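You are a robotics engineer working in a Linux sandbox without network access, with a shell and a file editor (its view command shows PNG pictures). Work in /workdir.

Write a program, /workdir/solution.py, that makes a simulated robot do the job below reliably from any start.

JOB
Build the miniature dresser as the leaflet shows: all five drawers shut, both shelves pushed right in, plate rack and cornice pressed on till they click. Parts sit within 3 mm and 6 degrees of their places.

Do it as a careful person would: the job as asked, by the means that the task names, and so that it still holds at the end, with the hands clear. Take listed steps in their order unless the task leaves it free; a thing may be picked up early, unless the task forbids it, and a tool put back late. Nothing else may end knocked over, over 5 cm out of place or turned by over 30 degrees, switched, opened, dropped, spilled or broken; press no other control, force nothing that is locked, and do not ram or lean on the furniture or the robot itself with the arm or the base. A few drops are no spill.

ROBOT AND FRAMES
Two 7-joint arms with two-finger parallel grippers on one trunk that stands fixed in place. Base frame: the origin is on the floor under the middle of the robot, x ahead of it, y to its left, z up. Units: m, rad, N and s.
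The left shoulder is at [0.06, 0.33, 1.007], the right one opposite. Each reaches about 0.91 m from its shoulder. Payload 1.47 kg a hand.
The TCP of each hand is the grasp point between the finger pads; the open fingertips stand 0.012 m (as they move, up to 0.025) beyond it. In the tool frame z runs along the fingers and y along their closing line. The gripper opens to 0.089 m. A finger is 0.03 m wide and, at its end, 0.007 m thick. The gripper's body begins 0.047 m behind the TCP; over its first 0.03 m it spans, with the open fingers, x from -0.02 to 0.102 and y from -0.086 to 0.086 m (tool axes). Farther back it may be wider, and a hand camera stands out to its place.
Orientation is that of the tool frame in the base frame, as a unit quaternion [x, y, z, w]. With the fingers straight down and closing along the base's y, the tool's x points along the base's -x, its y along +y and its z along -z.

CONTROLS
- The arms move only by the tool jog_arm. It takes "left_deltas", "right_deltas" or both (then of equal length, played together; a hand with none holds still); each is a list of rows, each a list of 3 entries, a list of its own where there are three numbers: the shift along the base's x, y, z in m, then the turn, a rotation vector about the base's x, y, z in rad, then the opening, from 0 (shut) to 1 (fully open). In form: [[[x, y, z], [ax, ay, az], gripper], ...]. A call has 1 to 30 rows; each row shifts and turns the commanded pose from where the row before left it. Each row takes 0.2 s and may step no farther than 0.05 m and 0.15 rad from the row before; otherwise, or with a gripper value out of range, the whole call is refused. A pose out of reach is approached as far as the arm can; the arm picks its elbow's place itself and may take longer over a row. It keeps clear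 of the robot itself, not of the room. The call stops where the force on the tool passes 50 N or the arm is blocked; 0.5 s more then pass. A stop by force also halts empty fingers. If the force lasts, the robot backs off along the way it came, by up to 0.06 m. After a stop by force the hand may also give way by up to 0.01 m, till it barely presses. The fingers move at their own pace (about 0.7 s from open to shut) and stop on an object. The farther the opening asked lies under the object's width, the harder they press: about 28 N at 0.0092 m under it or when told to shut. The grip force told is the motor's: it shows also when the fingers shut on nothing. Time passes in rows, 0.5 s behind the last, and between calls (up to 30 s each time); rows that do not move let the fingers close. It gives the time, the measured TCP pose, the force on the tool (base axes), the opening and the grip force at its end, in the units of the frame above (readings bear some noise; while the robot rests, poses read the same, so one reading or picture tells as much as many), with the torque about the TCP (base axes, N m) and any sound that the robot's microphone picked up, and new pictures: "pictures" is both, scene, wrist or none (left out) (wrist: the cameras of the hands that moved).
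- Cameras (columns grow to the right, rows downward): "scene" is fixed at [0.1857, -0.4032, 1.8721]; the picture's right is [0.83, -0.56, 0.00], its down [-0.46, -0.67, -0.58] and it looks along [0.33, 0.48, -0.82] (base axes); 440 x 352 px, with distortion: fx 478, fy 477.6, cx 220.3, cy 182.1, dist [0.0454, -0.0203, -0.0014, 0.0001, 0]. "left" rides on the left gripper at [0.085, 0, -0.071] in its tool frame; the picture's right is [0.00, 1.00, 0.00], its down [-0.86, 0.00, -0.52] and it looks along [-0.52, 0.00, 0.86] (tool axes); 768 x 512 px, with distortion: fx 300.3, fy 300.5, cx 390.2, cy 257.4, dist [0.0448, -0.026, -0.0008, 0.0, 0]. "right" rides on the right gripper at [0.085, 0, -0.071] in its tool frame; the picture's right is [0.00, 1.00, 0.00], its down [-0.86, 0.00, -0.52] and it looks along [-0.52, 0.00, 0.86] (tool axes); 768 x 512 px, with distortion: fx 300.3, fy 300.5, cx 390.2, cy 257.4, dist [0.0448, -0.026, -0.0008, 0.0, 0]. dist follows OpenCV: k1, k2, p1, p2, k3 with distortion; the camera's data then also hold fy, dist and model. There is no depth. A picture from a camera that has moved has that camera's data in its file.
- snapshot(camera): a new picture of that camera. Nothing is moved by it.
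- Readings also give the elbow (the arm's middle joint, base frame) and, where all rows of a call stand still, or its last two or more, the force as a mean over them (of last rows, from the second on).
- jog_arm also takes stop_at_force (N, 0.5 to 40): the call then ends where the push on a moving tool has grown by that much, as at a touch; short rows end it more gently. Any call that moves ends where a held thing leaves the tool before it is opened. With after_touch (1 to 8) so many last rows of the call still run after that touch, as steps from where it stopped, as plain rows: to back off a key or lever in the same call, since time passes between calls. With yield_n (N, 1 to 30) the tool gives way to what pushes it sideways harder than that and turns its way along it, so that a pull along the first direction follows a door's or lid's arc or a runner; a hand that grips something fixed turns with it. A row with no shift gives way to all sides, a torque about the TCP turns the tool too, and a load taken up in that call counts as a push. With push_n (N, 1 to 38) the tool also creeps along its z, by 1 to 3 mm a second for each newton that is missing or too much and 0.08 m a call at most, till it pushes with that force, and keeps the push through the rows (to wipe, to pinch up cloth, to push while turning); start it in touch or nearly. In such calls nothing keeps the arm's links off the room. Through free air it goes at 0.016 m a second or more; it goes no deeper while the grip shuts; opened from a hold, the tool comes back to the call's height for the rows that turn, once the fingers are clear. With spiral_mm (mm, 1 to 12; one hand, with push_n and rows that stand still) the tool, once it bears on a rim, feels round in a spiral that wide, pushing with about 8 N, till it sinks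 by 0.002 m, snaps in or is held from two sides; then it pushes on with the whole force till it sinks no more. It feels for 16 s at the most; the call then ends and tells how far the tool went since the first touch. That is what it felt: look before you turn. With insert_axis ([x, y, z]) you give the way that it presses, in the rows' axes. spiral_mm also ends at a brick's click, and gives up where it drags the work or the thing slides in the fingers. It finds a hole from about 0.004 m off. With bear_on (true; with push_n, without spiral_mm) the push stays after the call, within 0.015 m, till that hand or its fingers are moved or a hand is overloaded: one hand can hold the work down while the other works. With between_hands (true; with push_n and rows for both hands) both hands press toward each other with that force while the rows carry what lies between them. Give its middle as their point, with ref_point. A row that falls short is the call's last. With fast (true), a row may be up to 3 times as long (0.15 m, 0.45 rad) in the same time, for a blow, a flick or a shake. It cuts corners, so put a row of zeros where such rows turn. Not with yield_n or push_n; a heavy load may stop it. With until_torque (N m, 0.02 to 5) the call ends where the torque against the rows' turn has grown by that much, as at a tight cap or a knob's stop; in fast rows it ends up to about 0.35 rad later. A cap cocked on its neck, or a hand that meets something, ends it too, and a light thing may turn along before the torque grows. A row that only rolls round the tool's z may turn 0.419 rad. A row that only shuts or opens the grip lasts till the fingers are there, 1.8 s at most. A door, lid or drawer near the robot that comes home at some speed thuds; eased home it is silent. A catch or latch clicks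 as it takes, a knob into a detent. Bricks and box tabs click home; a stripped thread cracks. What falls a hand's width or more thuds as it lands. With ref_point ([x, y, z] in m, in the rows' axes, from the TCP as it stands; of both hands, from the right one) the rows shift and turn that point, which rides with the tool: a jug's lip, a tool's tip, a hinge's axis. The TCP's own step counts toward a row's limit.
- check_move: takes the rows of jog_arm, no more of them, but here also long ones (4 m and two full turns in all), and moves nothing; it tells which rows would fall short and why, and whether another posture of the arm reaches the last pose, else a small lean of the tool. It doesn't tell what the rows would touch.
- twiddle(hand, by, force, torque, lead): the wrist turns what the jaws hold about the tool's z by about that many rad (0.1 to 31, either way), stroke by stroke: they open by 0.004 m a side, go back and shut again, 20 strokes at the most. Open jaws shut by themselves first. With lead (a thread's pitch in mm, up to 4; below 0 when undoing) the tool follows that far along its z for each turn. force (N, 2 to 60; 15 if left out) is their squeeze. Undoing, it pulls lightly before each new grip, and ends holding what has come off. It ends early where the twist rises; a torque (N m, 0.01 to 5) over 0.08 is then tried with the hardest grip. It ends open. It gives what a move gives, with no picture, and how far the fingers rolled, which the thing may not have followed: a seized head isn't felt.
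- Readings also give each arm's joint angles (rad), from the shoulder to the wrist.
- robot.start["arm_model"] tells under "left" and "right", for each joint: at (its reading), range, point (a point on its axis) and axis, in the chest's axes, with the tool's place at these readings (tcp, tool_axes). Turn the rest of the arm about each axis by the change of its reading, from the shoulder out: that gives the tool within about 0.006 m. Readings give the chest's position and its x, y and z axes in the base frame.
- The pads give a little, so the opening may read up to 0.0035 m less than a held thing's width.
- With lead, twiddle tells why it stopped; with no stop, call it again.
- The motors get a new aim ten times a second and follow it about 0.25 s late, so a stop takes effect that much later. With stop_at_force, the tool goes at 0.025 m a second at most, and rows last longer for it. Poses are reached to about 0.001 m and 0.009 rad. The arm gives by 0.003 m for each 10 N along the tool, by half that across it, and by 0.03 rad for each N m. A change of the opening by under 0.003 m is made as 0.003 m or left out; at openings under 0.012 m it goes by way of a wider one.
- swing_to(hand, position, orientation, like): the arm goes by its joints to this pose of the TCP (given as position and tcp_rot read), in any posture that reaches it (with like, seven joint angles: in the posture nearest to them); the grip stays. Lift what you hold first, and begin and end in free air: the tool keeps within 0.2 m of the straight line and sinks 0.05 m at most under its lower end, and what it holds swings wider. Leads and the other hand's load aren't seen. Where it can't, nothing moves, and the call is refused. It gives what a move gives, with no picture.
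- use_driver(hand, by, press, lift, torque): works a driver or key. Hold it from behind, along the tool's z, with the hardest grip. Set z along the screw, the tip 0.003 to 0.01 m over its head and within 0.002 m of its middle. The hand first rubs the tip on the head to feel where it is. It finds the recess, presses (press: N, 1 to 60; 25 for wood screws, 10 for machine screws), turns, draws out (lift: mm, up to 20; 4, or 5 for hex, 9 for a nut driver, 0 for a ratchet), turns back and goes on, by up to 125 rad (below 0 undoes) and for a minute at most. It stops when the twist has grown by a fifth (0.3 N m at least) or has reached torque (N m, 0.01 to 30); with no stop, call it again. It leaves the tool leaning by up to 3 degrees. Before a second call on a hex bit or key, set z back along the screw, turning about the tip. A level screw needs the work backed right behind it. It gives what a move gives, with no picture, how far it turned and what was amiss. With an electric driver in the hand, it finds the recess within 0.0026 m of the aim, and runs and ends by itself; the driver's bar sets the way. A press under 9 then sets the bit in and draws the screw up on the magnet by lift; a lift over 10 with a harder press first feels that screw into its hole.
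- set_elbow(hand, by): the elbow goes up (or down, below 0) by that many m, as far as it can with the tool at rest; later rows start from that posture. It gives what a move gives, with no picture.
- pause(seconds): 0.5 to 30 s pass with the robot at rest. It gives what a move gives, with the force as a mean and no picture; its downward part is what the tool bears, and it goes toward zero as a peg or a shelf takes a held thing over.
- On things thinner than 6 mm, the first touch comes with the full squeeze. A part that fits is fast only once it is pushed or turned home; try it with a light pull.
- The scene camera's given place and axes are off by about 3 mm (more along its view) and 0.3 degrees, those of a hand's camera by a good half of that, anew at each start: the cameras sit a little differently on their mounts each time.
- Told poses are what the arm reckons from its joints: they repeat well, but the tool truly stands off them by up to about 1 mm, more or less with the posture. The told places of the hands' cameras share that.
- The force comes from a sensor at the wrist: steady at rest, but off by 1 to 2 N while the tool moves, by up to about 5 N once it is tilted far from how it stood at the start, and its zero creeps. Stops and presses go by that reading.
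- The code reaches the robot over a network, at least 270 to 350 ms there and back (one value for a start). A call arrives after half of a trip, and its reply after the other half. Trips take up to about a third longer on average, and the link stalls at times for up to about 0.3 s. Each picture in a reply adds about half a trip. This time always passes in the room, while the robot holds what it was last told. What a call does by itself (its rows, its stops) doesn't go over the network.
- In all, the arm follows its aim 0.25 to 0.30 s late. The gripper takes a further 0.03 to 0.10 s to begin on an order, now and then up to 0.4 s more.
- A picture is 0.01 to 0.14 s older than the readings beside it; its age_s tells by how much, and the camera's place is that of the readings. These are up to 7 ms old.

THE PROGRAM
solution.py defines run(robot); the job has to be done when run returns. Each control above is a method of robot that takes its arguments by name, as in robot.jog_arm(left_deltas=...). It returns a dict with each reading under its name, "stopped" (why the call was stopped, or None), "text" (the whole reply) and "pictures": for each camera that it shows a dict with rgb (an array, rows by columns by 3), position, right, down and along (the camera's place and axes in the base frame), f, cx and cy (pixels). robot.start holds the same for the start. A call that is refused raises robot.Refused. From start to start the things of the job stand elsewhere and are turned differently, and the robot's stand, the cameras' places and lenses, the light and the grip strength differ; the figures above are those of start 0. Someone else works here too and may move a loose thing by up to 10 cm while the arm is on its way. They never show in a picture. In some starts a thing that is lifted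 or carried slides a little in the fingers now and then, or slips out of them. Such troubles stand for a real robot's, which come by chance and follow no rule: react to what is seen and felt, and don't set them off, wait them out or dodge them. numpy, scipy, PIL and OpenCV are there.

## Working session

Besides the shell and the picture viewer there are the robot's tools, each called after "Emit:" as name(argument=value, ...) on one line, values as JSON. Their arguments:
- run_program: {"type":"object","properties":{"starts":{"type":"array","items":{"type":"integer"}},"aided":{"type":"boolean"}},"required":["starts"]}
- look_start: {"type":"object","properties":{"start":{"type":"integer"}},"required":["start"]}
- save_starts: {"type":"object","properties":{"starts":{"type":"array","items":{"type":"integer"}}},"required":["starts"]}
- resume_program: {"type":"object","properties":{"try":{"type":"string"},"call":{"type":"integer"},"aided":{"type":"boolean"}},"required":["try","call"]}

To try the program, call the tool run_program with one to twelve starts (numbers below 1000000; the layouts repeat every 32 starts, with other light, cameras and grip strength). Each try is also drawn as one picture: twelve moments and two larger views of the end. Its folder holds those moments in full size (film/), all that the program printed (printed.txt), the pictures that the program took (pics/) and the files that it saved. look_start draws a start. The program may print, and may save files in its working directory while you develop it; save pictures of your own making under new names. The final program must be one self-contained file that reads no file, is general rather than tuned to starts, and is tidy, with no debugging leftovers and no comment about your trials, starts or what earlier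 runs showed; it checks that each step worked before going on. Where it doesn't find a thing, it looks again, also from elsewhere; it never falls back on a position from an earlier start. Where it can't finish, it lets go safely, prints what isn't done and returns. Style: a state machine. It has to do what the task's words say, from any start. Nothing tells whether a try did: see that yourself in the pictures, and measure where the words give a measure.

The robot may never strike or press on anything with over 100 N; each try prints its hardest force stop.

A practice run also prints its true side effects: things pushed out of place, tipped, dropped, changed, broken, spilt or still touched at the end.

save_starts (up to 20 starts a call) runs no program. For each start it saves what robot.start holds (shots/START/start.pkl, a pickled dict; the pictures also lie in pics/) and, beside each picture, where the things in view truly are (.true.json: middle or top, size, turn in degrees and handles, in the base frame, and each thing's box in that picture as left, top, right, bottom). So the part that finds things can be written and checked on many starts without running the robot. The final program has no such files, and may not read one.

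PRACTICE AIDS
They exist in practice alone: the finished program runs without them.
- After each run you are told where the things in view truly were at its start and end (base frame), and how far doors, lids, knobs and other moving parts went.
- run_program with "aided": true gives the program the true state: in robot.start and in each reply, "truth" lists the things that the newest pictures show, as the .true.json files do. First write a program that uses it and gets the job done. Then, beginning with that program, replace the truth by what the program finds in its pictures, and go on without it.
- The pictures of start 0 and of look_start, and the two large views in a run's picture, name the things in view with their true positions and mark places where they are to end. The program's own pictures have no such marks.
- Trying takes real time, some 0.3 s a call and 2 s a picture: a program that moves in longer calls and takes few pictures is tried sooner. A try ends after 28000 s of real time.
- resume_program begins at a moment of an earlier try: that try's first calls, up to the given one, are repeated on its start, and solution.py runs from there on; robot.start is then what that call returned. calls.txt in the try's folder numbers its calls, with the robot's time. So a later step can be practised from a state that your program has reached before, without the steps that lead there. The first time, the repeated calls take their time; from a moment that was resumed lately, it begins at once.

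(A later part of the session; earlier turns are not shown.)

```bash
cd /workdir; cat src/48_parts.py; cat dev/trace.py | head -150
```

```text
# ---------------------------------------------------------------- the parts (mm; x across, front toward -y, z up)

class Kind:
    """A kind of part: its looks, its bulk, the ways in which it can lie and where it can be pinched.

    A pinch is the axis along which the fingers close, the box (mm) that they close on, a cost, and perhaps an angle by which
    axis and box are skewed about the part's upright, for a grip from corner to corner.
    Turned end for end about its middle (mm), a part looks nearly the same.
    """

    def __init__(self, name, solids, blocks, pinches=(), middle=(0, 0, 0), spacing=2.0):
        self.name, self.shape, self.blocks, self.pinches = name, Shape(solids, spacing), blocks, list(pinches)
        self.middle, self.bulk = np.array(middle) * MM, Blocks([(pose(self.shape.centre), self.shape.half, 0.0)])
        volumes = [ConvexHull(solid).volume for solid in self.shape.solids]
        self.weight_point = np.average([solid.min(0) + solid.max(0) for solid in self.shape.solids], 0, volumes) / 2

    def joined(self, other, seat):
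        """This kind with a part of another kind fixed to it."""
        both = copy.copy(self)
        both.shape, both.blocks = self.shape.joined(other.shape, seat[:3, 3]), self.blocks + other.blocks.at(seat)
        both.bulk = self.bulk + other.bulk.at(seat)
        if other is RACK:
            both.pinches = self.pinches + [(axis, limits + np.repeat(seat[:3, 3], 2) / MM, cost) for axis, limits, cost in other.pinches]
        for cached in ("corners", "balls", "grips", "rests"):
            vars(both).pop(cached, None)
        return both

    def corners(self):
        points = np.vstack(self.shape.solids)
        return points[ConvexHull(points).vertices]

    def balls(self):
        return self.blocks.balls(4 * MM, 12 * MM)

    def grips(self):
        return [grip for axis, limits, *rest in self.pinches for grip in grips_on(self, axis, np.reshape(limits, (3, 2)) * MM, *rest)]

    def laid(self, down):
        """Its pose on the plane z = 0 with this side down and its middle over the origin."""
        T = pose(R=axes(-np.asarray(down, float), EY if abs(down[1]) < 0.7 else EZ).T)
        middle = apply(T, self.shape.centre)
        return moved(T, (-middle[0], -middle[1], -apply(T, self.corners)[:, 2].min()))

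    def rests(self):
        """The poses in which it stays lying, the upright one first."""
        found = [self.laid(-EZ)]
        for plane in facets(self.corners)[0]:
            T = self.laid(plane[:3])
            points, weight = apply(T, self.corners), apply(T, self.weight_point)
            foot = ConvexHull(points[points[:, 2] < 0.3 * MM, :2]).equations
            steady = -(foot[:, :2] @ weight[:2] + foot[:, 2]).max() > 0.14 * weight[2]
            if steady and all(plane[:3] @ other[2, :3] > -0.99 for other in found):
                found.append(T)
        return found


def grips_on(kind, axis, limits, cost, skew=0.0):
    """The tool poses, in a part's frame, in which the pads get enough of a pinch and the hand clears the part.

    Grips with the same slant differ only in where they take hold.
    """
    closing, (u, v) = np.eye(3)[axis], [i for i in range(3) if i != axis]
    sizes, middle = np.ptp(limits, axis=1), limits.mean(1)
    width, most = sizes[axis], min(sizes[u], 0.028) * min(sizes[v], 0.028)
    spots = np.tile(middle, (24 * 24, 1))
    spots[:, [u, v]] += (np.array(list(itertools.product(np.arange(24), repeat=2))) - 11.5) / 24 * sizes[[u, v]]
    grips, frame = [], turned_about(np.eye(4), middle, EZ * skew)
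    for angle in np.arange(24) * 15 * DEG:
        R = axes(np.cos(angle) * np.eye(3)[u] + np.sin(angle) * np.eye(3)[v], closing)
        local = (spots - middle) @ R
        span = np.abs(local[:, 0]).max() + 8 * MM
        for side in np.linspace(-span, span, 2 * int(np.ceil(span / min(0.012, span / 5))) + 1):
            under = np.abs(local[:, 0] - side) < 0.014
            for depth in local[under, 2].min() + np.array([5.3, 9, 12, 16, 21, 27]) * MM if under.any() else ():
                held = under & (local[:, 2] < depth - 1 * MM) & (local[:, 2] > depth - 0.037)
                share = min(1, held.mean() * sizes[u] * sizes[v] / most)
                if share > 0.18 and (R[2, 2] < -0.3 or not skew):
                    lever = np.linalg.norm((spots[held].mean(0) - kind.weight_point)[[u, v]])
                    for flip in (0, np.pi):
                        T = frame @ pose(middle + R @ (side, 0, depth - tip(width)), R) @ turn(EZ * flip)
                        grips.append(SimpleNamespace(T=T, width=width, slant=(axis + skew, round(width / MM), angle, flip),
                                                     cost=cost + 2.5 * (1 - share) ** 2 + 20 * lever))
    poses = np.array([grip.T for grip in grips])
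    centres, radii = (np.concatenate(pair) for pair in zip(*(hand_balls(round(width / MM + more)) for more in (4, 10))))
    free = np.min([kind.blocks.clearance(placed(poses @ shift(z=-back), centres), radii, 0.004) for back in (0, 0.02)], 0)
    return [grip for grip, room in zip(grips, free) if room > 1.2 * MM]


def both_sides(*solids):
    return [*solids, *((mirrored(points), colour) for points, colour in solids)]


def make_base():
    green, top = "green", "yellow"
    solids = [(box(-58.8, 58.8, -25.5, 25.5, 64.2, 70), top), (box(-60.1, 60.1, -22.5, 20.5, 11, 14), green),
              (box(-60.1, 60.1, -22.5, 20.5, 41, 44), green), (box(-60.1, 60.1, -22.5, 20.5, 61, 64.2), green),
              (box(-1.5, 1.5, -22.5, 20.5, 14, 41), green), (box(-60.1, 60.1, 20.5, 23.5, 11, 64.2), green),
              (box(-60.1, 60.1, -20.7, -17.7, 4, 11), green)]
    solids += both_sides((box(58.8, 63.3, -25.5, 0.2, 64.2, 70), top), (box(58.8, 63.3, 18.7, 25.5, 64.2, 70), top),
                         (box(63.3, 68.1, -25.5, 25.5, 64.2, 70), top), (box(60.1, 64, -22.5, 23.5, 0, 64.2), green),
                         (box(19, 22, -22.5, 20.5, 44, 61), green))
    return Kind("base", solids, Blocks.of((-64, 64, -22.5, 23.5, 0, 64), (-68, 68, -25.5, 25.5, 64, 70)),
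                [(1, (-35, 35, -25.5, 25.5, 64, 70), 0), (1, (-35, 35, -22.5, 23.5, 11, 14), 3),
                 (2, (-64, -60, -22, 23, 0, 70), 3), (2, (60, 64, -22, 23, 0, 70), 3)], (0, 0, 35))


def make_drawer(name, w, h):
    def ring(radius, y):
        return [(radius * np.cos(a), y, h / 2 + radius * np.sin(a)) for a in np.arange(4) * np.pi / 2 + np.pi / 4]
    solids = [(box(-w, w, 0, 3.2, 0, h), "beige"), (box(3.1 - w, w - 3.1, 3.2, 39.3, 0, 2.5), "beige"),
              (hull(box(-w, w, 39.3, 39.3, 0, h), box(1.3 - w, w - 1.3, 42.4, 42.4, 1.2, h - 1.3)), "beige"),
              *both_sides((box(w - 3.1, w, 3.2, 39.3, 0, h), "beige")), (hull(ring(2.9, -2.8), ring(2.9, -6.2)), "brown")]
    blocks = Blocks.of((-w, w, 0, 3.2, 0, h), (-w, w, 39.3, 42.4, 0, h), (-w, 3.1 - w, 0, 42.4, 0, h),
                       (w - 3.1, w, 0, 42.4, 0, h), (-w, w, 0, 42.4, 0, 2.5), (-2.5, 2.5, -6.3, 0, h / 2 - 2.5, h / 2 + 2.5))
    pinches = [(0, (-w, w, 0, 39, 0, h), 0), (1, (-w, w, 0, 42.4, 1, h - 1), 0.5), (2, (-w, w, 0, 39, 0, h), 1)]
    corner = np.hypot(w, 21.2)
    pinches += [(0, (-corner, corner, 20.7, 21.7, 0, h), 5, side * np.arctan2(21.2, w)) for side in (1, -1)]
    return Kind(name, solids, blocks, pinches, (0, 21.2, h / 2), 1.5)


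def make_rack():
    def runner(z0, z1, flare0, flare1):
        return hull(box(58, 61, -14, -14, z0 + flare0, z1 - flare1), box(58, 61, -11.6, 11, z0, z1)), "green"
    solids = [(box(-61, 61, 11, 14, 0, 96), "white"), (box(-58, 58, -14, -11, 87, 96), "green")]
    solids += both_sides((box(61, 64, -14, 14, 0, 96), "green"), runner(0, 30.1, 0, 1.1), runner(33.8, 58.1, 1.1, 1.1),
                         runner(61.8, 96, 1.1, 0), (hull(box(59, 63, -9, 9, -4, 0), box(60.2, 61.8, -7.8, 7.8, -6, -6)), "green"))
    blocks = Blocks.of((-64, -58, -14, 14, 0, 96), (58, 64, -14, 14, 0, 96), (-61, 61, 11, 14, 0, 96),
                       (-58, 58, -14, -11, 87, 96), (-63, -59, -9, 9, -6, 0), (59, 63, -9, 9, -6, 0))
    pinches = [(1, (-50, 50, -14, 14, 87, 96), 0), (1, (-50, 50, 11, 14, 0, 96), 0.5),
               (1, (-64, -58, -14, 14, 10, 96), 1), (1, (58, 64, -14, 14, 10, 96), 1),
               (0, (-64, -58, -14, 11, 10, 80), 1), (0, (58, 64, -14, 11, 10, 80), 1)]
    return Kind("plate rack", solids, blocks, pinches, (0, 0, 48))


def make_shelf():
    solids = [(hull(box(-60.6, 60.6, 0, 22, 0, 3.1), box(-59.6, 59.6, 24.3, 24.3, 0, 3.1)), "yellow"),
              (box(-57, 57, 0, 3, 3.1, 11), "green")]
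    return Kind("shelf", solids, Blocks.of((-60.6, 60.6, 0, 24.3, 0, 3.1), (-57, 57, 0, 3, 0, 11)),
                [(1, (-59, 59, 0, 24.3, 0, 3.1), 0), (2, (-57, 57, 0, 3, 0, 11), 0), (1, (-57, 57, 0, 3, 3.1, 11), 0.5),
                 (2, (-59, 59, 12, 24.3, 0, 3.1), 0.5)],
                (0, 12.15, 1.5), 1.5)


def make_cornice():
    solids = [(hull(box(-65, 65, -15, 14, 0, 0), box(-70, 70, -20, 14, 5, 13)), "green"),
              (hull(box(-57.7, 57.7, -10.7, 10.7, -4, 0), box(-56.5, 56.5, -9.5, 9.5, -6, -6)), "tan")]
    return Kind("cornice", solids, Blocks.of((-70, 70, -20, 14, 0, 13), (-57.7, 57.7, -10.7, 10.7, -6, 0)),
                [(1, (-60, 60, -20, 14, 5, 13), 0), (2, (-56, 56, -9.5, 9.5, -6, 13), 0.5)], (0, -3, 9))


BASE, RACK, SHELF, CORNICE = make_base(), make_rack(), make_shelf(), make_cornice()
WIDE, SMALL = make_drawer("wide drawer", 28.85, 26.1), make_drawer("small drawer", 18.6, 16.15)
DRAWERS = (WIDE, SMALL)
KIT = {BASE: 1, RACK: 1, CORNICE: 1, SHELF: 2, WIDE: 2, SMALL: 3}


class Slot:
    """A part's place on the base, and the way along which it goes there; further out than free (mm) it is loose."""

    def __init__(self, name, kind, place, way, free):
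        self.name, self.kind, self.seat, self.way, self.free = name, kind, pose(np.array(place) * MM), way, free * MM
        self.pressed = way[2] < 0
        self.nose = kind.corners[kind.corners @ way > (kind.corners @ way).max() - 1 * MM]

    def out(self, distance):
        return moved(self.seat, -distance * self.way)


# In the order of the leaflet.
SLOTS = [Slot("left wide drawer", WIDE, (-30.75, -22.3, 14.4), EY, 42.4), Slot("right wide drawer", WIDE, (30.75, -22.3, 14.4), EY, 42.4),
         Slot("left small drawer", SMALL, (-41, -22.3, 44.4), EY, 42.4), Slot("middle small drawer", SMALL, (0, -22.3, 44.4), EY, 42.4),
         Slot("right small drawer", SMALL, (41, -22.3, 44.4), EY, 42.4), Slot("plate rack", RACK, (0, 9.5, 70), -EZ, 6),
         Slot("lower shelf", SHELF, (0, -3.8, 100.4), EY, 25), Slot("upper shelf", SHELF, (0, -3.8, 128.4), EY, 25),
         Slot("cornice", CORNICE, (0, 9.5, 166), -EZ, 6)]

# The table with the holders that are screwed to it, from the front left corner of its top.
BENCH = Kind("table", [(box(0, 520, -1320, 0, -28, 0), "blue"), (box(96, 201, -688, -564, 0, 4.5), "tan"),
                       (box(236, 284, -705.5, -545.5, 0, 4.5), "tan"), (box(91, 316, -874.5, -758, 0, 4.5), "tan"),
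                       (box(131, 268, -1091, -914, 0, 4.5), "tan")], Blocks.of((0, 520, -1320, 0, -100, 0)), spacing=8.0)
HOLDERS = Blocks.of((96, 201, -688, -564, 0, 4.5), (102, 194, -668, -660, 0, 13), (102, 194, -592, -584, 0, 13),
                    (236, 284, -705.5, -545.5, 0, 4.5), (246, 274, -692.5, -680.5, 0, 12), (246, 274, -570.5, -558.5, 0, 12),
                    (91, 316, -874.5, -758, 0, 4.5))
# The other kit, the walls, the window sill and the door's lever.
SURROUNDINGS = Blocks.of((102, 305, -860, -772, 0, 26), (131, 268, -1091, -914, 0, 30), (315, 470, -1095, -900, 0, 150),
                         (60, 330, -1320, -1110, 0, 130), (-1000, 600, 22, 200, -730, 1500), (535, 700, -1500, 100, -730, 1500),
                         (490, 600, -1500, -100, 110, 200), (-190, -70, -30, 50, 255, 325))
LEAFLET = Kind("leaflet", [(apply(turn(-30 * DEG * EX), box(-210, 210, 0, 1, 3, 300)), "white")],
               Blocks.of((-211, 211, -1, 12, 0, 302)).at(turn(-30 * DEG * EX)) + Blocks.of((-211, 211, 10, 170, 0, 6)), spacing=6.0)
LEAFLET_NEAR = [upright(0.3, y, 0, -90 * DEG) for y in (-0.38, -0.34, -0.42, -0.3, -0.46)]
# The robot's stand, its mast and its head, and a ceiling that keeps the arms off the scene camera.
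STAND = Blocks.of((-200, 170, -470, 470, 600, 745), (-145, -55, -45, 45, 745, 1500), (-170, 30, -90, 90, 1450, 1700),
                  (-1000, 1000, -1500, 1500, 1700, 1800))
TABLE_TOP = 0.73


import pickle,time,traceback,base64,os
np.set_printoptions(precision=2,suppress=True,linewidth=200)
_T0=time.process_time(); _N=[0]; _W=[None]; _log=open('log.txt','w')
def log(*a): print(*a,file=_log,flush=True)
def _p(T): return '(%.3f %.3f %.3f y%.0f t%.0f)'%(*T[:3,3],heading(T[:,0])/DEG,np.arccos(np.clip(T[2,2],-1,1))/DEG)
def _d(A,B): o=offset(A,B); return '[%.1f %.1f %.1f|%.1f %.1f %.1f]'%(*(o[:3]/MM),*(o[3:]/DEG))
def _wrap(cls,name,after=None,before=None):
    f=getattr(cls,name)
    def g(self,*a,**k):
        b=before(self,*a,**k) if before else None
        r=f(self,*a,**k)
        if after: after(self,r,b,*a,**k)
        return r
    setattr(cls,name,g)
_calls=[0]
def _call(self,r,b,control,**k):
    _calls[0]+=1; t=self.reply['text']
    extra={x:v for x,v in self.reply.items() if 'sound' in x or 'hear' in x}
    snd=[l for l in t.split('\n') if any(w in l for w in('click','thud','sound','hear','crack'))]
    if r or snd or extra: log('    call',_calls[0],control,'STOP' if r else '',(r or '')[:0 if 'as much as was asked' in (r or '') else 200],snd,extra,[(h.force.round(1).tolist(),round(h.width/MM,1)) for h in self.hands])
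_wrap(Rig,'call',_call)
_init=View.__init__
def _i(self,picture,*a,**k): _init(self,picture,*a,**k); self.picture=picture
View.__init__=_i
_last=[None]
def _flush():
    if _last[0]:
        n,v=_last[0]; w=_W[0]
        pic={k:x for k,x in v.picture.items() if k!='rgb'}; pic['jpg']=cv2.imencode('.png',np.asarray(v.picture['rgb']))[1]
        pickle.dump(dict(pic=pic,camera=v.camera,tools=v.tools,screens=v.screens.rows,table=v.table,state=_state(w),truth=v.truth),open(f'v{n:03d}.pkl','wb')); _last[0]=None
def _state(w): return dict(parts=[(p.plain.name,p.T,p.hand,p.pinched,p.facing,p.twin) for p in w.parts],fitted={SLOTS.index(s):o for s,o in w.fitted.items()},done=[SLOTS.index(s) for s in w.done],truth=w.rig.reply.get('truth'),bench=w.bench.T,leaflet=w.leaflet.T,
    mounts=[h.mount for h in w.hands],tints=[h.tints for h in w.hands],asked=[h.asked for h in w.hands],q=[h.q for h in w.hands],T=[h.T for h in w.hands],width=[h.width for h in w.hands],
    parking=[w.parking[h] for h in w.hands],clicked=[SLOTS.index(s) for s in w.clicked],gone=w.gone,model=_W[1],calls=_calls[0])
def _snap(self,r,b,hand): _N[0]+=1; _last[0]=(_N[0],r); r.n=_N[0]; r.truth=self.rig.reply.get('truth')
_wrap(Observer,'snap',_snap,lambda s,h:_flush())
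_KN={'dresser base':BASE,'wide dresser drawer':WIDE,'small dresser drawer':SMALL,'plate rack':RACK,'dresser shelf':SHELF,'dresser cornice':CORNICE}
def _tr(s,part):
    T=s.where(part); c=apply(T,part.plain.shape.centre); tt=[t for t in s.rig.reply.get('truth') or [] if _KN.get(t['name']) is part.plain]
    if not tt: return ''
    t=min(tt,key=lambda t:np.linalg.norm(c-t['centre'])); d=np.linalg.norm(c-t['centre'])/MM; a=wrap(heading(T[:,0])-t['yaw']*DEG)/DEG*(t['tilt']<30); b=np.arccos(np.clip(T[2,2],-1,1))/DEG-t['tilt']
    return ' TRUTH off %.0fmm yaw %.0f tilt %.0f'%(d,a,b) if d>4 or abs(a)>4 or abs(b)>4 else ''
_wrap(Observer,'track',lambda s,r,b,part,view,**k:log('    track v%d'%view.n,part.kind.name,part.hand or '','' if r else 'FAILED',_d(b,part.T),'r%.2f'%rating(part,[view],s.others(part))+_tr(s,part)),lambda s,part,*a,**k:part.T)
_wrap(Observer,'tie',lambda s,r,b,view,part:log('    tie v%d'%view.n,part.kind.name,r,(view.camera-b)[:3,3]/MM),lambda s,view,part:view.camera)
_wrap(Observer,'weigh_facing',lambda s,r,b,part,views:(b[0]<3*DECIDED or b[0]!=part.facing) and log('    facing',part.kind.name,round(b[0]),'->',round(part.facing),'TURNED' if gap(b[1],part.T)[1]>1 else ''),lambda s,part,*a:(part.facing,part.T))
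_wrap(Observer,'find',lambda s,r,b,*a:log('    found',[(p.kind.name,_p(p.T@pose(p.shape.centre)),round(p.facing)) for p in s.parts if p not in b]),lambda s,*a:list(s.parts))
_wrap(Mover,'lose',None,lambda s,p:log('    LOSE',p.kind.name,_p(s.where(p)),'v',_N[0]))
def _mis(s,part,slot): return _d(s.dresser.T@slot.seat,s.where(part))+' left %.1f aside %.1f ang %.1f'%tuple(np.array(s.misfit(part,slot))/(MM,MM,DEG))
_wrap(Handler,'measure',lambda s,r,b,part,w=None:log('    measure v%d'%_N[0],_mis(s,part,s.slot),'dresser',_d(b,s.dresser.T)),lambda s,*a:s.dresser and s.dresser.T)
_wrap(Handler,'gauge',lambda s,r,b,slot,view:log('    gauge v%d'%view.n,slot.name,r and round(r/MM,1)))
_wrap(Handler,'bear',lambda s,r,b,hand,f:_calls[0]>b[2] and log('    bear',round(f),hand.name,'calls',_calls[0]-b[2],'df',hand.force-b[1],'moved',(hand.T-b[0])[:3,3]/MM,'aim',(hand.aim-hand.T)[:3,3]/MM),lambda s,hand,f:(hand.T,hand.force,_calls[0]))
_wrap(Handler,'relax',lambda s,r,b,hand:_calls[0]>b and log('    relax',hand.name,_calls[0]-b,hand.force),lambda s,hand:_calls[0])
_wrap(Handler,'lead_in',lambda s,r,b,*a:log('    lead_in',r,[h.force.round(1).tolist() for h in s.hands]))
_sw=Rig.swing
def _swing(self,hand,q,T=None,splits=2):
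    q0=hand.q; n=_calls[0]
    try: r=_sw(self,hand,q,T,splits)
    except Blocked as e:
        o=self.other(hand); line=np.linspace(hand.q,q,9); P=Planner(hand,o.blocks(),hand.width)
        log('    refused',hand.name,q0.round(2).tolist(),q.round(2).tolist(),o.q.round(2).tolist(),'armgap',P.arm_gap(line).min()*1000//1,'handgap',P.hand_gap(hand.arm.frames(line)[3],0.08).min()*1000//1,'now',hand.q.round(2).tolist(),str(e)[:30]); raise
    if _calls[0]>n+1 or joint_distance(hand.q,q)>0.2: log('    swing',hand.name,'calls',_calls[0]-n,'len %.2f dev %.2f'%(joint_distance(q0,q),joint_distance(hand.q,q)),q0.round(2).tolist(),q.round(2).tolist())
    return r
Rig.swing=_swing
def _tell(m):
    if not m: return 'NONE'
    p,d=m.pick,m.drop; f=lambda s:'-' if s is None else ','.join('%g'%round(x,2) for x in s)
    s='%s c%.1f pick %s g%s o%.0f'%(p.hand.name[0],m.cost,f(p.slant),(p.grip.T[:3,3]*1000).round(),p.opening*1000)
    if m.meeting: s+=' -> %s %s g%s at %s'%(d.hand.name[0],f(d.grip.slant),(d.grip.T[:3,3]*1000).round(),m.meeting.giving.tools[0][:3,3])
    return s+(' slot left %.0f'%(d.aim.left*1000) if d.aim.slot else ' table '+_p(d.aim.poses[-1]))+' o%.0f'%(d.opening*1000)
_wrap(Builder,'move_for',lambda s,r,b,part,site:log('    move',part.kind.name,_tell(r)))
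_wrap(Chooser,'best_touch',lambda s,r,b,*a:log('    tips',r and (r.hand.name,round(float(r.cost),1),(inv(s.dresser.T)@r.tools[-1])[:3,2:].T*[[1],[1000]]) and '%s c%.1f %s %s'%(r.hand.name,r.cost,(inv(s.dresser.T)@r.tools[-1])[:3,2],(inv(s.dresser.T)@r.tools[-1])[:3,3]/MM)))
_wrap(Handler,'close',lambda s,r,b,hand,lo,hi,name:log('    closed %.1f (%.1f..%.1f)'%(hand.width/MM,lo/MM,hi/MM),hand.force))
_wrap(Mover,'touch',lambda s,r,b,hand,T,force,*a:log('    touch',force,r,'moved %.1f short %.1f'%(gap(b,hand.T)[0]/MM,gap(T,hand.T)[0]/MM),hand.force),lambda s,hand,*a:hand.T)
_count=collections.Counter()
for _s in State:
    def _b(s,name=_s.name):
        _count[name]+=1
        log('%s %s call %d t=%s cpu %.0f'%(name,s.slot and s.slot.name,_calls[0],s.rig.reply.get('time'),time.process_time()-_T0))
        if s.bench and name in('PLAN','DELIVER','SEAT','CHECK'): pickle.dump(_state(s),open('s%04d.pkl'%_calls[0],'wb'))
        if len(s.done)>=STOP_AT or sum(_count.values())>MAX_STEPS: raise SystemExit
    if _s is not State.DONE: _wrap(Builder,'on_'+_s.name.lower(),None,_b)
_tinit=Trouble.__init__
def _ti(self,m): _tinit(self,m); log('  TROUBLE',m,'call',_calls[0],'v',_N[0])
Trouble.__init__=_ti
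KINDS={k.name:k for k in KIT}
def restore(w,d):
    w.parking=dict(zip(w.hands,d['parking'])); w.furnish(d['bench'],d['leaflet'])
    for h,m,t,a in zip(w.hands,d['mounts'],d['tints'],d['asked']): h.mount,h.tints,h.asked=m,t,a
    for n,T,hand,pi,fa,tw in d['parts']:
        p=Part(KINDS[n],T); p.hand,p.pinched,p.facing,p.twin=hand,pi,fa,tw; w.parts.append(p)
    w.done={SLOTS[i] for i in d['done']}; w.clicked={SLOTS[i] for i in d['clicked']}; w.gone=d['gone']; _calls[0]=d['calls']
    for i,o in d['fitted'].items(): w.fit(SLOTS[i],o)
STOP_AT,MAX_STEPS,RESUME,SKIP=99,250,None,0
def run(robot):
    d=RESUME and min((pickle.loads(base64.b64decode(x)) for x in RESUME.split()),key=lambda d:sum(np.abs(q-robot.start.get(n+'_joint angles',q)).sum() for n,q in zip(('left','right'),d['q'])))
    if d:
        st=dict(robot.start); st.update(d['model'])
        for n,T,q,wd in zip(('left','right'),d['T'],d['q'],d['width']):
            for k,v in (('position',T[:3,3]),('tcp_rot',Rotation.from_matrix(T[:3,:3]).as_quat()),('joint angles',q),('gripper_width',wd),('ft_force',np.zeros(3))): st.setdefault(n+'_'+k,v)
        robot.start.update(st)
    w=Builder(robot); _W[:]=[w,{k:robot.start[k] for k in('arm_model','chest position')}]
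    if d:
        restore(w,d); w.on_orient=lambda:State.PLAN
    try: w.run()
    except SystemExit: pass
    except Exception: traceback.print_exc(file=_log); print(traceback.format_exc()[-700:])
    _flush(); print('done',len(w.done),'cpu %.0f'%(time.process_time()-_T0),'calls',_calls[0],'views',_N[0],[l[-8:] for l in w.rig.reply['text'].split('\n') if 'hardest' in l])
```

```bash
cd /workdir; cat src/80_choose.py | sed -n 1,235p
```

```text
# ---------------------------------------------------------------- choosing grips and places

BACK, LIFT = 0.045, 0.04
WIDER = np.array([6, 10, 16]) * MM
# For each kind, how far out of its slot it is lined up, and how far out it may be let go (mm).
STAND_OFF = {WIDE: 50, SMALL: 50, SHELF: 32, RACK: 12, CORNICE: 12}
LET_GO = {WIDE: (12, 17, 21), SMALL: (12, 17, 21), SHELF: (0, 6), RACK: (0,), CORNICE: (0,)}
# The room that the dresser takes, with what the fingers need about it and in front of it.
ZONE = Blocks.of((-82, 82, -112, 42, 0, 60))
# Where the left hand easily gets at the dresser's front and the right hand at its side.
HANDY = upright(0.61, 0.07, TABLE_TOP, -125 * DEG)


def by_cost(options):
    return sorted(options, key=lambda option: option.cost)


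def changed(option, **changes):
    return SimpleNamespace(**{**vars(option), **changes})


def cheapest(options, key, count=1):
    """The options in the order of their costs, but only so many of those that have the same key."""
    met = collections.Counter()
    for option in by_cost(options):
        met[key(option)] += 1
        if met[key(option)] <= count:
            yield option


def hand_room(obstacles, tools, openings):
    """The gap between the obstacles and the hand, for each tool pose at its opening."""
    room, mm = np.zeros(len(tools)), np.rint(np.broadcast_to(openings, len(tools)) / MM).astype(int)
    for opening in np.unique(mm):
        centres, radii = hand_balls(opening)
        room[mm == opening] = obstacles.clearance(placed(tools[mm == opening], centres), radii, 0.008)
    return room


def with_room(options, others, own, least=1.6 * MM):
    """The options in which the closed hand clears the other things all the way, and the open hand the part too.

    Each gets the opening that leaves the most room, and costs the more the less room there is.
    """
    if not options:
        return []
    tools, widths = np.array([option.tool for option in options]), np.array([option.width for option in options])
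    room = hand_room(others, tools, widths)
    for end in (0, -1):
        kept = np.flatnonzero(room > least)
        carried = np.reshape([options[i].carried[end] for i in kept], (-1, 4, 4))
        room[kept] = np.minimum(room[kept], hand_room(others, carried, widths[kept]))
    kept = np.flatnonzero(room > least)
    opened = np.array([np.min([hand_room(others + own, tools[kept] @ shift(z=-back), widths[kept] + more)
                               for back in (0, 0.02, BACK)], 0) for more in WIDER])
    return [changed(options[i], opening=widths[i] + more, cost=options[i].cost + 400 * max(0, 0.006 - free))
            for i, more, free in zip(kept, WIDER[opened.argmax(0)], np.minimum(room[kept], opened.max(0))) if free > least]


def pick_at(grip, tool, width, carried, slant, cost, sink=0.0):
    """A pick: the fingers close on such a width at the tool's pose, or lower by sink, and then go through the carried poses."""
    return SimpleNamespace(grip=grip, tool=tool, width=width, carried=carried, slant=slant, cost=cost, sink=sink,
                           tools=[tool @ shift(z=-BACK), tool, *carried])


def grazes(part, table):
    """Picks for a shelf that lies upside down. Its back edge is so low that the fingers close with their tips pressed on the table."""
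    if part.kind is not SHELF or part.T[2, 2] > -0.85:
        return
    corners = apply(part.T, SHELF.corners)
    for along, side in itertools.product(np.arange(-3, 4) * 0.012, (1, -1)):
        R = axes(-EZ, unit(part.T[:3, 1] * (1, 1, 0)) * side)
        reach = corners @ R[:, 1]
        width = np.ptp(reach)
        spot = corners.mean(0) + R[:, 1] * (reach.min() + width / 2 - reach.mean()) + R[:, 0] * along
        tool = pose((*spot[:2], table + tip(width)), R)
        grip = SimpleNamespace(T=inv(part.T) @ tool, width=width, slant=(1, round(width / MM), 0.0, side), cost=20 * abs(along))
        yield pick_at(grip, moved(tool, EZ * 4 * MM), width, [moved(tool, EZ * LIFT)], grip.slant, grip.cost, 6.5 * MM)


def scoops(part):
    """Picks for a rack that lies on its face, whose back panel the hand can't take level because of the table.

    The fingers close slantwise over an edge of the panel. As they rise, the rack tips up about its far edge until it lies flat
    between them. The steeper they come, the more they tend to push it away instead.
    """
    if part.kind is not RACK or part.T[2, 1] < 0.9:
        return
    for grip in (grip for grip in RACK.grips if grip.width < 4 * MM and abs(grip.T[2, 2]) > 0.3):
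        inward = EZ * np.sign(grip.T[2, 2])
        near, far = (np.array([0, y, 48 + along * inward[2]]) * MM for y, along in ((12.5, -48), (-14, 48)))
        depth = ((apply(grip.T, [(x, 0, tip(grip.width)) for x in (-0.014, 0.014)]) - near) @ inward).max()
        axis = np.cross(EY, inward)

        def slanted(angle):
            width = (grip.width + depth * np.sin(angle)) / np.cos(angle)
            return turned_about(moved(grip.T, EY * (width - grip.width) / 2), near, axis * angle), width
        for angle, cost in zip(np.array([25, 35, 45, 53]) * DEG, (0.4, 0.7, 1.5, 5)) if 8 * MM < depth < 24 * MM else ():
            tool, width = slanted(angle)
            arc = [part.T @ turned_about(slanted(angle * (1 - share))[0], far, axis * angle * share) for share in (0.33, 0.67, 1)]
            yield pick_at(grip, part.T @ tool, width, [*arc, moved(arc[-1], EZ * LIFT)], (*grip.slant, angle), grip.cost + cost)


def leaning(azimuth, slant, roll):
    """The axes of a tool that points down, leaning toward an azimuth, rolled from closing level (degrees)."""
    return (turn(EZ * azimuth * DEG) @ turn(EY * (180 - slant) * DEG) @ turn(EZ * roll * DEG))[:3, :3]


def fingertips(spot, R, way, width):
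    """The tool pose, with these axes, in which the fingertips meet a face at a spot as they move along a way."""
    corners = box(-0.014, 0.014, -width / 2 - 0.006, width / 2 + 0.006, tip(width), tip(width)) @ R.T
    return pose(spot - corners[corners @ way > (corners @ way).max() - 0.5 * MM].mean(0), R)


def meetings(part, first, second, bench):
    """Poses of a part in which the left hand and the right one, at these grips, come from their own sides."""
    a, b = -first[:3, 2], -second[:3, 2]
    own = pose(R=axes(a + b + 1e-3 * first[:3, 0], a - b).T) @ pose(-part.shape.centre)
    spots = itertools.product(bench[0, 3] + np.array([0.1, 0.16]), (-0.15, -0.05, 0.05, 0.15, 0.25), TABLE_TOP + np.array([0.13, 0.19, 0.26]))
    turns = [turn(EZ * yaw * DEG) @ turn(EX * roll * DEG) @ turn(-EY * pitch * DEG)
             for yaw in (-35, 0, 35) for roll in (-35, 0, 35) for pitch in range(0, 360, 30)]
    return np.array([pose(spot) @ T @ own for spot in spots for T in turns])


class Chooser(Observer):
    """Chooses where things go, and by which hand and grip.

    An aim holds the poses through which a part goes to where it is let go. A pick and a drop are a grip with the
    tool's poses for taking the part and for following an aim.
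    """

    def __init__(self, robot):
        super().__init__(robot)
        self.last_site, self.bad_sites, self.shoves = HANDY, [], []

    @property
    def keep_clear(self):
        return sum((part.needs for part in self.parts), Blocks())

    def escapes(self, part):
        """A few of the shortest level shifts that bring a part out from under the leaflet without its meeting anything else."""
        leaflet, (centres, radii) = LEAFLET.blocks.at(self.leaflet.T), part.kind.balls
        others = self.fixtures + self.blocks_of([part])

        def room(obstacles, shifts):
            return obstacles.clearance(apply(part.T, centres) + np.array(shifts)[:, None], radii).min()

        def frees(by):
            return room(leaflet, by + np.outer(np.arange(1, 7) * 0.02, EZ)) > 5 * MM and room(others, np.linspace(0, by, 8) + EZ * 2 * MM) > least
        least = min(3 * MM, room(others, [EZ * 2 * MM]) - 0.5 * MM)
        if frees(np.zeros(3)):
            return []
        found = (next(filter(frees, np.outer(np.arange(1, 11) * 0.01, level(azimuth * DEG))), None) for azimuth in range(0, 360, 30))
        return sorted((by for by in found if by is not None), key=lambda by: np.linalg.norm(by) + by[0] / 2)[:3]

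    def picks(self, part, skip=()):
        options = [pick_at(grip, tool, grip.width, [moved(tool, EZ * LIFT)], grip.slant, grip.cost + 0.5 * (1 + tool[2, 2]))
                   for grip in part.kind.grips for tool in [part.T @ grip.T] if tool[2, 2] < 0.1]
        options += [*scoops(part), *grazes(part, self.bench.T[2, 3])]
        options = [pick_at(o.grip, o.tool, o.width, [moved(T, by + EZ * MM) for T in (o.tool, *o.carried)], o.slant, o.cost, o.sink)
                   for by in self.escapes(part) for o in options] or options
        options = with_room(options, self.room + self.blocks_of([part, *skip]), part.kind.blocks.at(part.T))
        return [changed(option, cost=option.cost + 1.5 * part.failed_grips.count(option.slant)) for option in options]

    def drops(self, part, aims, grips, least=1.6 * MM):
        found, others = [], self.room + self.blocks_of([part])
        for number, aim in enumerate(aims):
            options = []
            for grip in grips:
                tools = [T @ grip.T for T in aim.poses]
                if tools[-1][2, 2] < 0.2 and aim.dislike(grip.T) < np.inf:
                    options.append(SimpleNamespace(grip=grip, aim=aim, tool=tools[-1], width=grip.width, carried=tools[:-1],
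                                                   slant=(grip.slant, number), cost=aim.cost + aim.dislike(grip.T),
                                                   tools=[*tools, tools[-1] @ shift(z=-BACK)]))
            found += with_room(options, others, part.kind.blocks.at(aim.poses[-1]), least)
        return list(cheapest(found, lambda drop: id(drop.grip)))

    def reachable(self, hand, options, skip):
        """The options that an arm can follow, with its strain added to their costs. Of many options, one of each slant is tried."""
        planner, key = self.planner(hand, skip=skip), id if len(options) < 200 else lambda option: option.slant
        strain = {key(option): planner.postures(option.tools)[2].min(initial=np.inf) for option in cheapest(options, key)}
        return [changed(option, hand=hand, cost=option.cost + strain[key(option)]) for option in options if strain[key(option)] < np.inf]

    def with_way(self, option, part):
        """The option with the arm's way through it, or None."""
        way = self.planner(option.hand, skip=[part]).best(option.tools)
        return way and changed(option, way=way, cost=option.cost + 0.3 * way.cost)

    def holds(self, part, skip=()):
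        """The picks that are within reach; for a part that is held, the one that it is held by."""
        if part.hand:
            grip = SimpleNamespace(T=inv(part.T), width=part.pinched, slant=None, cost=0.0)
            return [SimpleNamespace(grip=grip, hand=self.holder(part), slant=None, cost=0.0, opening=part.pinched + WIDER[1])]
        picks = self.picks(part, skip)
        return [pick for hand in self.hands for pick in self.reachable(hand, picks, [part, *skip])]

    def direct(self, part, holds, aims):
        """The best move of a part to one of the aims by one hand, or None."""
        moves = []
        for hand in self.hands:
            own = {id(hold.grip): hold for hold in cheapest((hold for hold in holds if hold.hand is hand), lambda hold: id(hold.grip))}
            drops = self.drops(part, aims, [hold.grip for hold in own.values()], (0.4 if part.hand else 1.6) * MM)
            awkward = 1.5 * (hand is self.rig.right and part.kind in DRAWERS and aims[0].slot is not None)
            moves += [SimpleNamespace(pick=own[id(drop.grip)], drop=drop, meeting=None, cost=own[id(drop.grip)].cost + drop.cost + awkward)
                      for drop in self.reachable(hand, drops, [part])]
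        tried = (self.worked_out(part, move) for move in cheapest(moves, lambda move: (move.pick.hand, move.pick.slant)))
        return min(itertools.islice(filter(None, tried), 5), key=lambda move: move.cost, default=None)

    def worked_out(self, part, move):
        """The move with the arms' ways, or None."""
        pick, drop = move.pick if part.hand else self.with_way(move.pick, part), self.with_way(move.drop, part)
        return pick and drop and changed(move, pick=pick, drop=drop, cost=move.cost + pick.cost - move.pick.cost + drop.cost - move.drop.cost)

    def relayed(self, part, holds, aims):
        """The best move of a part to one of the aims in which one hand gives it to the other, or None."""
        def place(option):
            return (option.slant, *np.rint(option.grip.T[:3, 3] / 0.015))

        drops, moves = self.drops(part, aims, part.kind.grips), []
        for giver in self.hands:
            gives = list(cheapest((hold for hold in holds if hold.hand is giver), place))
            takes = list(cheapest(self.reachable(self.rig.other(giver), drops, [part]), place)) if gives else []
            if takes:
                moves += self.pairs(part, gives, takes)
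        for move in itertools.islice(cheapest(moves, lambda move: (move.pick.slant, move.drop.grip.slant)), 20):
            move = self.worked_out(part, move)
            meeting = move and self.meeting(part, move)
            if meeting:
                return changed(move, meeting=meeting)
        return None

    def pairs(self, part, gives, takes):
        """Moves made of a pick and a drop whose hands fit on the part together."""
```

```bash
cd /workdir; cat src/80_choose.py | sed -n 236,460p; cat dev/sub.py dev/build.sh dev/go.sh
```

```text
        A, B = (np.array([option.grip.T for option in side]) for side in (gives, takes))
        tips, bodies = (np.linalg.norm(placed(A, [EZ * z]) - placed(B, [EZ * z])[:, 0], axis=2) for z in (0.01, -0.12))
        cost = np.add.outer([give.cost for give in gives], [take.cost + take.grip.cost for take in takes]) + 20 * np.maximum(0, 0.2 - bodies)
        cost[(tips < 0.25 * part.shape.half.max() + 0.015) | (bodies < 0.13)] = np.inf
        moves = []
        for i in np.argsort(cost.min(1))[:60]:
            give = gives[i]
            giver = sum((hand_shape(width).at(A[i] @ shift(z=-back), 1 * MM) for width, back in (
                (give.grip.width, 0), (give.grip.width + WIDER[1], 0), (give.grip.width + WIDER[1], BACK))), Blocks())
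            options = [SimpleNamespace(drop=takes[j], pick=give, tool=B[j], width=takes[j].grip.width, carried=[B[j]], cost=cost[i, j])
                       for j in np.argsort(cost[i])[:200 if len(gives) < 5 else 25] if cost[i, j] < np.inf]
            moves += with_room(options, giver, part.kind.blocks)
        return moves

    def meeting(self, part, move):
        """The ways of the giving and the taking arm to where they meet, or None."""
        (giver, give), (taker, take) = sides = [(option.hand, option.grip) for option in (move.pick, move.drop)]
        poses = meetings(part, *(grip.T for _, grip in sorted(sides, key=lambda side: side[0].name)), self.bench.T)
        cost = 8 * (poses[:, 2, 3] - TABLE_TOP) + 0.5 * (1 - poses[:, 2, 2])
        for hand, grip in sides:
            tools = poses @ grip.T
            arm = tools[:, :3, 3] - 0.27 * tools[:, :3, 2] - hand.arm.shoulder
            length = np.linalg.norm(arm, axis=1)
            cost += ((length - 0.5) / 0.12) ** 2 + 1 - (arm * tools[:, :3, 2]).sum(1) / length + 3 * np.maximum(0, tools[:, 2, 2])
        poses, obstacles, found = poses[np.argsort(cost)[:400]], self.room + self.blocks_of([part]), []
        for (centres, radii), T in ((part.kind.balls, np.eye(4)), *((hand_balls(round(grip.width / MM) + 10), grip.T @ shift(z=-back))
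                                                                  for _, grip in sides for back in (0, BACK))):
            poses = poses[obstacles.clearance(placed(poses @ T, centres), radii, 0.03) > 0.022]
        for T in poses[:60]:
            first = self.planner(giver, skip=[part], mate=Blocks()).best([T @ give.T, T @ give.T @ shift(z=-BACK)])
            mate = first and giver.blocks(first.first) + giver.blocks(first.last)
            second = first and self.planner(taker, skip=[part], mate=mate).best([T @ take.T @ shift(z=-BACK), T @ take.T], move.drop.way.first)
            if second:
                found.append(SimpleNamespace(giving=first, taking=second, cost=first.cost + second.cost + 8 * T[2, 3]))
            if len(found) == 8:
                break
        return min(found, key=lambda meeting: meeting.cost, default=None)

    def slot_aims(self, slot):
        """What is pressed on is best held from above at its middle. What slides in has to have the camera in front of it."""
        def dislike(grip):
            if slot.pressed:
                return 1 + grip[2, 2] + 20 * abs(grip[0, 3])
            return 3 * max(0, 0.4 - grip[1, 2]) if apply(grip, MOUNT[:3, 3])[1] < -0.015 else np.inf

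        start = STAND_OFF[slot.kind] * MM
        hover = moved(slot.out(start + 0.02), EZ * (0.0 if slot.kind is SHELF else 0.02))
        return [SimpleNamespace(poses=[self.dresser.T @ T for T in (hover, slot.out(start), slot.out(left * MM))],
                                slot=slot, left=left * MM, cost=left / 12, dislike=dislike) for left in LET_GO[slot.kind]]

    def table_aim(self, T, cost=0.0):
        return SimpleNamespace(poses=[moved(T, EZ * LIFT), T], slot=None, cost=cost, dislike=lambda grip: 0.0)

    def spot_aims(self, part, site, rests=None):
        """Aims at free places on the table. The first ones leave the part turned most nearly as it is needed."""
        rests = rests or part.kind.rests[1 if part.kind is RACK else 0:]
        grid = np.array(list(itertools.product(np.arange(0.046, 0.29, 0.034), np.arange(-0.83, -0.07, 0.035))))
        points = part.shape.centre + part.shape.half * np.array(list(itertools.product((-1, 0, 1), repeat=3)))
        taken = self.fixtures + self.blocks_of([part]) + self.keep_clear + (Blocks() if part is self.dresser else ZONE.at(site))
        aims = []
        for rest, yaw in itertools.product(rests, np.arange(-90, 270, 45) * DEG):
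            poses = np.array([self.bench.T @ upright(x, y, 0, yaw) @ rest for x, y in grid])
            spots = placed(poses, points)
            room = np.where(self.over_table(spots, 0.02).all(1), taken.clearance(spots, np.zeros(len(points)), 0.07), 0)
            cost = (40 * (0.07 - room) + 4 * np.linalg.norm(poses[:, :2, 3] - HANDY[:2, 3], axis=1) + 0.5 * gap(poses[0], site)[1]
                    + 3 * (1 - rest[2, 2]) + 2 * rest[2, 1] + 1.2 * ~self.over_table(spots, 0.045).all(1) + 100 * (room < 0.012))
            for T in part.old_places:
                cost += 6 * (np.linalg.norm(poses[:, :3, 3] - T[:3, 3], axis=1) < 0.04) * (gap(poses[0], T)[1] < 25 * DEG)
            order = np.argsort(cost)
            apart = np.sort(np.unique(grid[order, 1] // 0.14, return_index=True)[1])
            aims += [self.table_aim(poses[i], cost[i]) for i in order[apart[:3]] if cost[i] < 100]
        return by_cost(aims)

    def dump(self, part):
        """The way to bring a held part down to a free place with the tool upright, however the part then lies; or None."""
        hand, hanging = self.holder(part), pose(R=leaning(0, 0, 0)) @ part.T
        rest = moved(hanging, EZ * (2 * MM - min(apply(hanging, part.kind.corners)[:, 2].min(), -tip(0) - 2 * MM)))
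        others, planner = self.fixtures + self.blocks_of([part]), self.planner(hand)
        paths = (np.array(aim.poses) @ inv(part.T) for aim in self.spot_aims(part, HANDY, [rest]))
        free = (tools for tools in paths if hand_room(others, tools, part.pinched + WIDER[1]).min() > 5 * MM)
        return next(filter(None, map(planner.best, free)), None)

    def blockers(self, zone):
        """The loose parts that lie in a zone."""
        return [part for part in self.others(self.dresser) if not part.hand
                and zone.distance(apply(part.T, part.kind.balls[0])).min(initial=1) < 4 * MM]

    def clear_way_to(self, part):
        """Marks the room that a hand needs to take a part, so that its neighbours get moved out of it. Tells whether that may help."""
        holds = by_cost(self.holds(part, self.others(part)))[:300]
        part.tries, part.burden = part.tries + 1, 3 * part.burden
        if not holds or part.tries > 3:
            return False
        crowding = hand_room(self.blocks_of([part]), np.array([pick.tool for pick in holds]), np.array([pick.opening for pick in holds]))
        pick = holds[np.argmin([pick.cost for pick in holds] - 100 * crowding)]
        part.needs = sum((hand_shape(pick.opening).at(T, 0.008) for T in pick.tools), Blocks())
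        return True

    def shove(self, part):
        """The best way to push a lying part with the shut fingertips to where it has more room; or None."""
        others, weight = self.fixtures + self.blocks_of([part]), apply(part.T, part.kind.weight_point)
        points, shoves = apply(part.T, part.shape.points), []
        for far, azimuth in itertools.product((0.025, 0.05, 0.08), heading(part.T[:, 0]) / DEG + np.arange(0, 360, 30)):
            way = level(azimuth * DEG)
            room = np.array([others.distance(points + by + EZ * MM).min(1) for by in np.linspace(0, far * way, 7)])
            if (room < 0).mean(1).max() > (room[0] < 0).mean() + 0.01 or not self.over_table(weight + far * way, 0.04):
                continue
            faced = points[np.abs((points - weight) @ np.cross(EZ, way)) < 0.016]
            rear = weight + way * ((faced - weight) @ way).min()
            options = []
            for height, slant, roll in itertools.product((2.5, 7.5), (0, 20, 40), (0, 90, 180, 270)):
                T = fingertips((*rear[:2], max(faced[:, 2].min(), self.bench.T[2, 3]) + height * MM), leaning(azimuth, slant, roll), way, 0.0)
                tools = [moved(T, way * ahead + EZ * up) for ahead, up in ((-0.008, LIFT), (-0.008, 0), (far, 0), (far - 0.008, 0), (far - 0.008, LIFT))]
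                fits = hand_room(self.room + self.blocks_of(), np.array(tools[:2]), 0.0).min() > 1 * MM
                if fits and hand_room(self.room + self.blocks_of([part]), between(tools[1:], 0.01), 0.0).min() > 1 * MM:
                    options.append(SimpleNamespace(tools=tools, opening=0.0, cost=height / 5 + slant / 40 + 0.5 * (roll % 180 == 0)))
            if options:
                after = part.at(moved(part.T, far * way))
                cost = 20 * far - 40 * min(0.05, room[-1].min()) + 5 * (not self.picks(after, [part])) + 3 * self.shoves.count(round(azimuth % 360 / 45))
                shoves += [changed(option, hand=hand, azimuth=azimuth, cost=option.cost + cost) for option in options for hand in self.hands]
        found = filter(None, (self.with_way(shove, part) for shove in by_cost(shoves)[:100]))
        return min(itertools.islice(found, 8), key=lambda shove: shove.cost, default=None)

    def stands(self):
        return not self.dresser.hand and self.dresser.T[2, 2] > 0.998 and abs(self.dresser.T[2, 3] - self.bench.T[2, 3]) < 4 * MM

    def site(self):
        """The best pose for the dresser; its own one or the one chosen last if that is good enough."""
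        dresser, standing = self.dresser, self.stands()
        poses = [upright(x, y, self.bench.T[2, 3], yaw) for x in np.arange(0.56, 0.7, 0.015) for y in np.arange(0.0, 0.3, 0.02)
                 for yaw in np.arange(-145, -104, 10) * DEG]
        poses = np.array(poses + [dresser.T] * bool(standing))
        away = inv(HANDY) @ poses
        cost = (np.hypot(away[:, 0, 3], away[:, 1, 3]) / 0.045) ** 2 + (np.arctan2(away[:, 1, 0], away[:, 0, 0]) / (12 * DEG)) ** 2
        cost[-1] -= standing * (2 + 3 * len(self.fitted))
        cost -= 1.5 * (np.abs(poses - self.last_site).max((1, 2)) < 0.01)
        inside = np.array(list(itertools.product(np.linspace(-0.075, 0.075, 7), np.linspace(-0.105, 0.035, 7), [0.012])))
        spots = placed(poses, inside)
        cost += 100 * (self.fixtures.clearance(spots, np.zeros(len(inside))) < 0.004)
        cost += 100 * (self.keep_clear.clearance(placed(poses, dresser.kind.balls[0][::4]), dresser.kind.balls[1][::4]) < 0.008)
        cost += 100 * ~self.over_table(placed(poses, [(-0.045, -0.075, 0), (0.045, -0.075, 0)]), 0).all(1)
        for T in self.bad_sites:
            cost += 30 * (np.linalg.norm(poses[:, :3, 3] - T[:3, 3], axis=1) < 0.03)
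        for part in self.others(dresser):
            if not part.hand:
                room = part.kind.bulk.at(part.T).clearance(spots, np.zeros(len(inside)), 0.1)
                cost += part.burden * ((room < 0.012) + np.maximum(0, 1 - room / (0.1 if part.kind is RACK else 0.04)) / 2)
        self.last_site = poses[cost.argmin()]
        return self.last_site

    def misfit(self, part, slot):
        """How far out of a slot a part is, how far aside from its way, and by what angle it is turned."""
        T = inv(self.dresser.T) @ self.where(part)
        off = apply(T, slot.nose) - apply(slot.seat, slot.nose)
        left = -off @ slot.way
        return left.max(), np.linalg.norm(off + np.outer(left, slot.way), axis=1).max(), gap(T, slot.seat)[1]

    def best_touch(self, hands, options, way, run_up, mate=None):
        """The best way to bring the fingertips along a way to a spot, or None.

        An option is a cost, the spot, the tool's axes and its opening, all in the dresser's frame.
        """
        frame, found = self.dresser.T, []
        offsets = [EZ * up - way * back for up, back in ((0.01, run_up + 0.025), (0, run_up + 0.008), (0, 0))]
        touches = [SimpleNamespace(tools=[frame @ moved(T, by) for by in offsets], frame=frame, opening=width, cost=cost, slant=R.tobytes())
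                   for cost, spot, R, width in options for T in [fingertips(spot, R, way, width)]]
        tools, openings = np.array([touch.tools for touch in touches]), np.array([touch.opening for touch in touches])
        for hand in hands:
            planner = self.planner(hand, mate=mate)
            room = np.min([hand_room(planner.obstacles, tools[:, i], openings) + allowed for i, allowed in enumerate((0, 0, 0.004))], 0)
            free = (changed(touch, cost=touch.cost + 150 * max(0, 0.008 - gap)) for touch, gap in zip(touches, room) if gap > 1 * MM)
            ways = ((touch, planner.best(touch.tools)) for touch in cheapest(free, lambda touch: touch.slant, 2))
            found += itertools.islice((changed(touch, hand=hand, way=way, cost=touch.cost + 0.5 * way.cost) for touch, way in ways if way), 10)
        return min(found, key=lambda touch: touch.cost, default=None)

    def push(self, slot, hands):
        """The best way to push a drawer or a shelf home with the fingertips, or None."""
        top, out = slot.kind.shape.high[2], self.fitted[slot]
        options = [(abs(slant - 45) / 10, apply(slot.seat, (0, 0, min(0.6 * top, top - 7 * MM))), leaning(90, slant, roll), 0.014)
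                   for slant in (30, 45, 60, 75) for roll in (0, 180)]
        self.fit(slot, None)
        push = self.best_touch(hands, options, slot.way, max(0, out))
        self.fit(slot, out)
        return push

    def on_top(self, hands, middle=0.0, mate=None, gripping=True):
        """The best way to grip the top of the rack or the cornice from front and back, or to set the fingertips on it; or None."""
        top = max(self.fitted, key=lambda slot: slot.seat[2, 3] + slot.kind.shape.high[2])
        bounds, depth = top.kind.shape, 0.012 * gripping
        width = 2 * bounds.half[1] if gripping else None
        spot = apply(top.out(self.fitted[top]), (0, bounds.centre[1] * gripping, bounds.high[2] - depth))
        options = [(slant / 40 + 30 * abs(x - middle), spot + EX * x, leaning(azimuth, slant, roll), width + WIDER[2] if width else 0.018)
                   for azimuth in (0, 180) for slant in (0, 15, 30, 45) for roll in (0, 180)
                   for x in ((-0.04, -0.02, 0, 0.02, 0.04) if gripping else (0,))]
        touch = self.best_touch(hands, options, -EZ, depth, mate)
        return touch and changed(touch, width=width)

    def taken_by(self, option):
        """The room that an arm takes along a drop or a push."""
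        hand, way = option.hand, option.way
        return sum((hand_shape(option.opening).at(T) for T in option.tools), hand.blocks(way.first) + hand.blocks(way.last))

    def brace(self, slot, work):
        """The best way for one hand to hold the dresser while the other does a drop or a push at a slot; or None.

        On the bare base the shut fingers bear. Once the rack is on, they grip the top.
        """
        hands, middle, mate = [self.rig.other(work.hand)], slot.seat[0, 3], self.taken_by(work).at(np.eye(4), 3 * MM)
        if any(other.pressed for other in self.fitted):
            return self.on_top(hands, middle, mate)
        options = [(slant / 40 + 20 * abs(x - middle), np.array([x, 0.004, BASE.shape.high[2]]), leaning(azimuth, slant, roll), 0.0)
                   for azimuth in range(-30, 211, 30) for slant in (20, 35, 50, 62) for roll in (0, 90, 180, 270)
                   for x in (-0.04, -0.02, 0, 0.02, 0.04)]
        brace = self.best_touch(hands, options, -EZ, 0, mate)
        return brace and changed(brace, width=None)
def sub(f,a,b):
    f='/workdir/'+f; s=open(f).read(); assert s.count(a)==1,(f,s.count(a),a); open(f,'w').write(s.replace(a,b,1))
def cut(f,start,end,new):
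    """replaces from the text start up to (not including) the text end; end None = to the end of the file"""
    f='/workdir/'+f; s=open(f).read(); assert s.count(start)==1,(f,s.count(start),start); i=s.index(start); j=len(s) if end is None else s.index(end,i+1)
    open(f,'w').write(s[:i]+new+s[j:])
#!/bin/bash
# build.sh [extra files...] : concatenates the sources into solution.py
cd /workdir; cat src/*.py "$@" > solution.py; python3 -m py_compile solution.py && wc -l solution.py
#!/bin/bash
# go.sh [resume pickle or -] [python settings] : builds the traced program
cd /workdir; : > /tmp/set.py
if [ -n "$1" ] && [ "$1" != - ]; then echo "RESUME='$(for f in $1; do base64 -w0 $f; echo -n ' '; done)'" >> /tmp/set.py; fi
echo "$2" >> /tmp/set.py
dev/build.sh dev/trace.py /tmp/set.py
```

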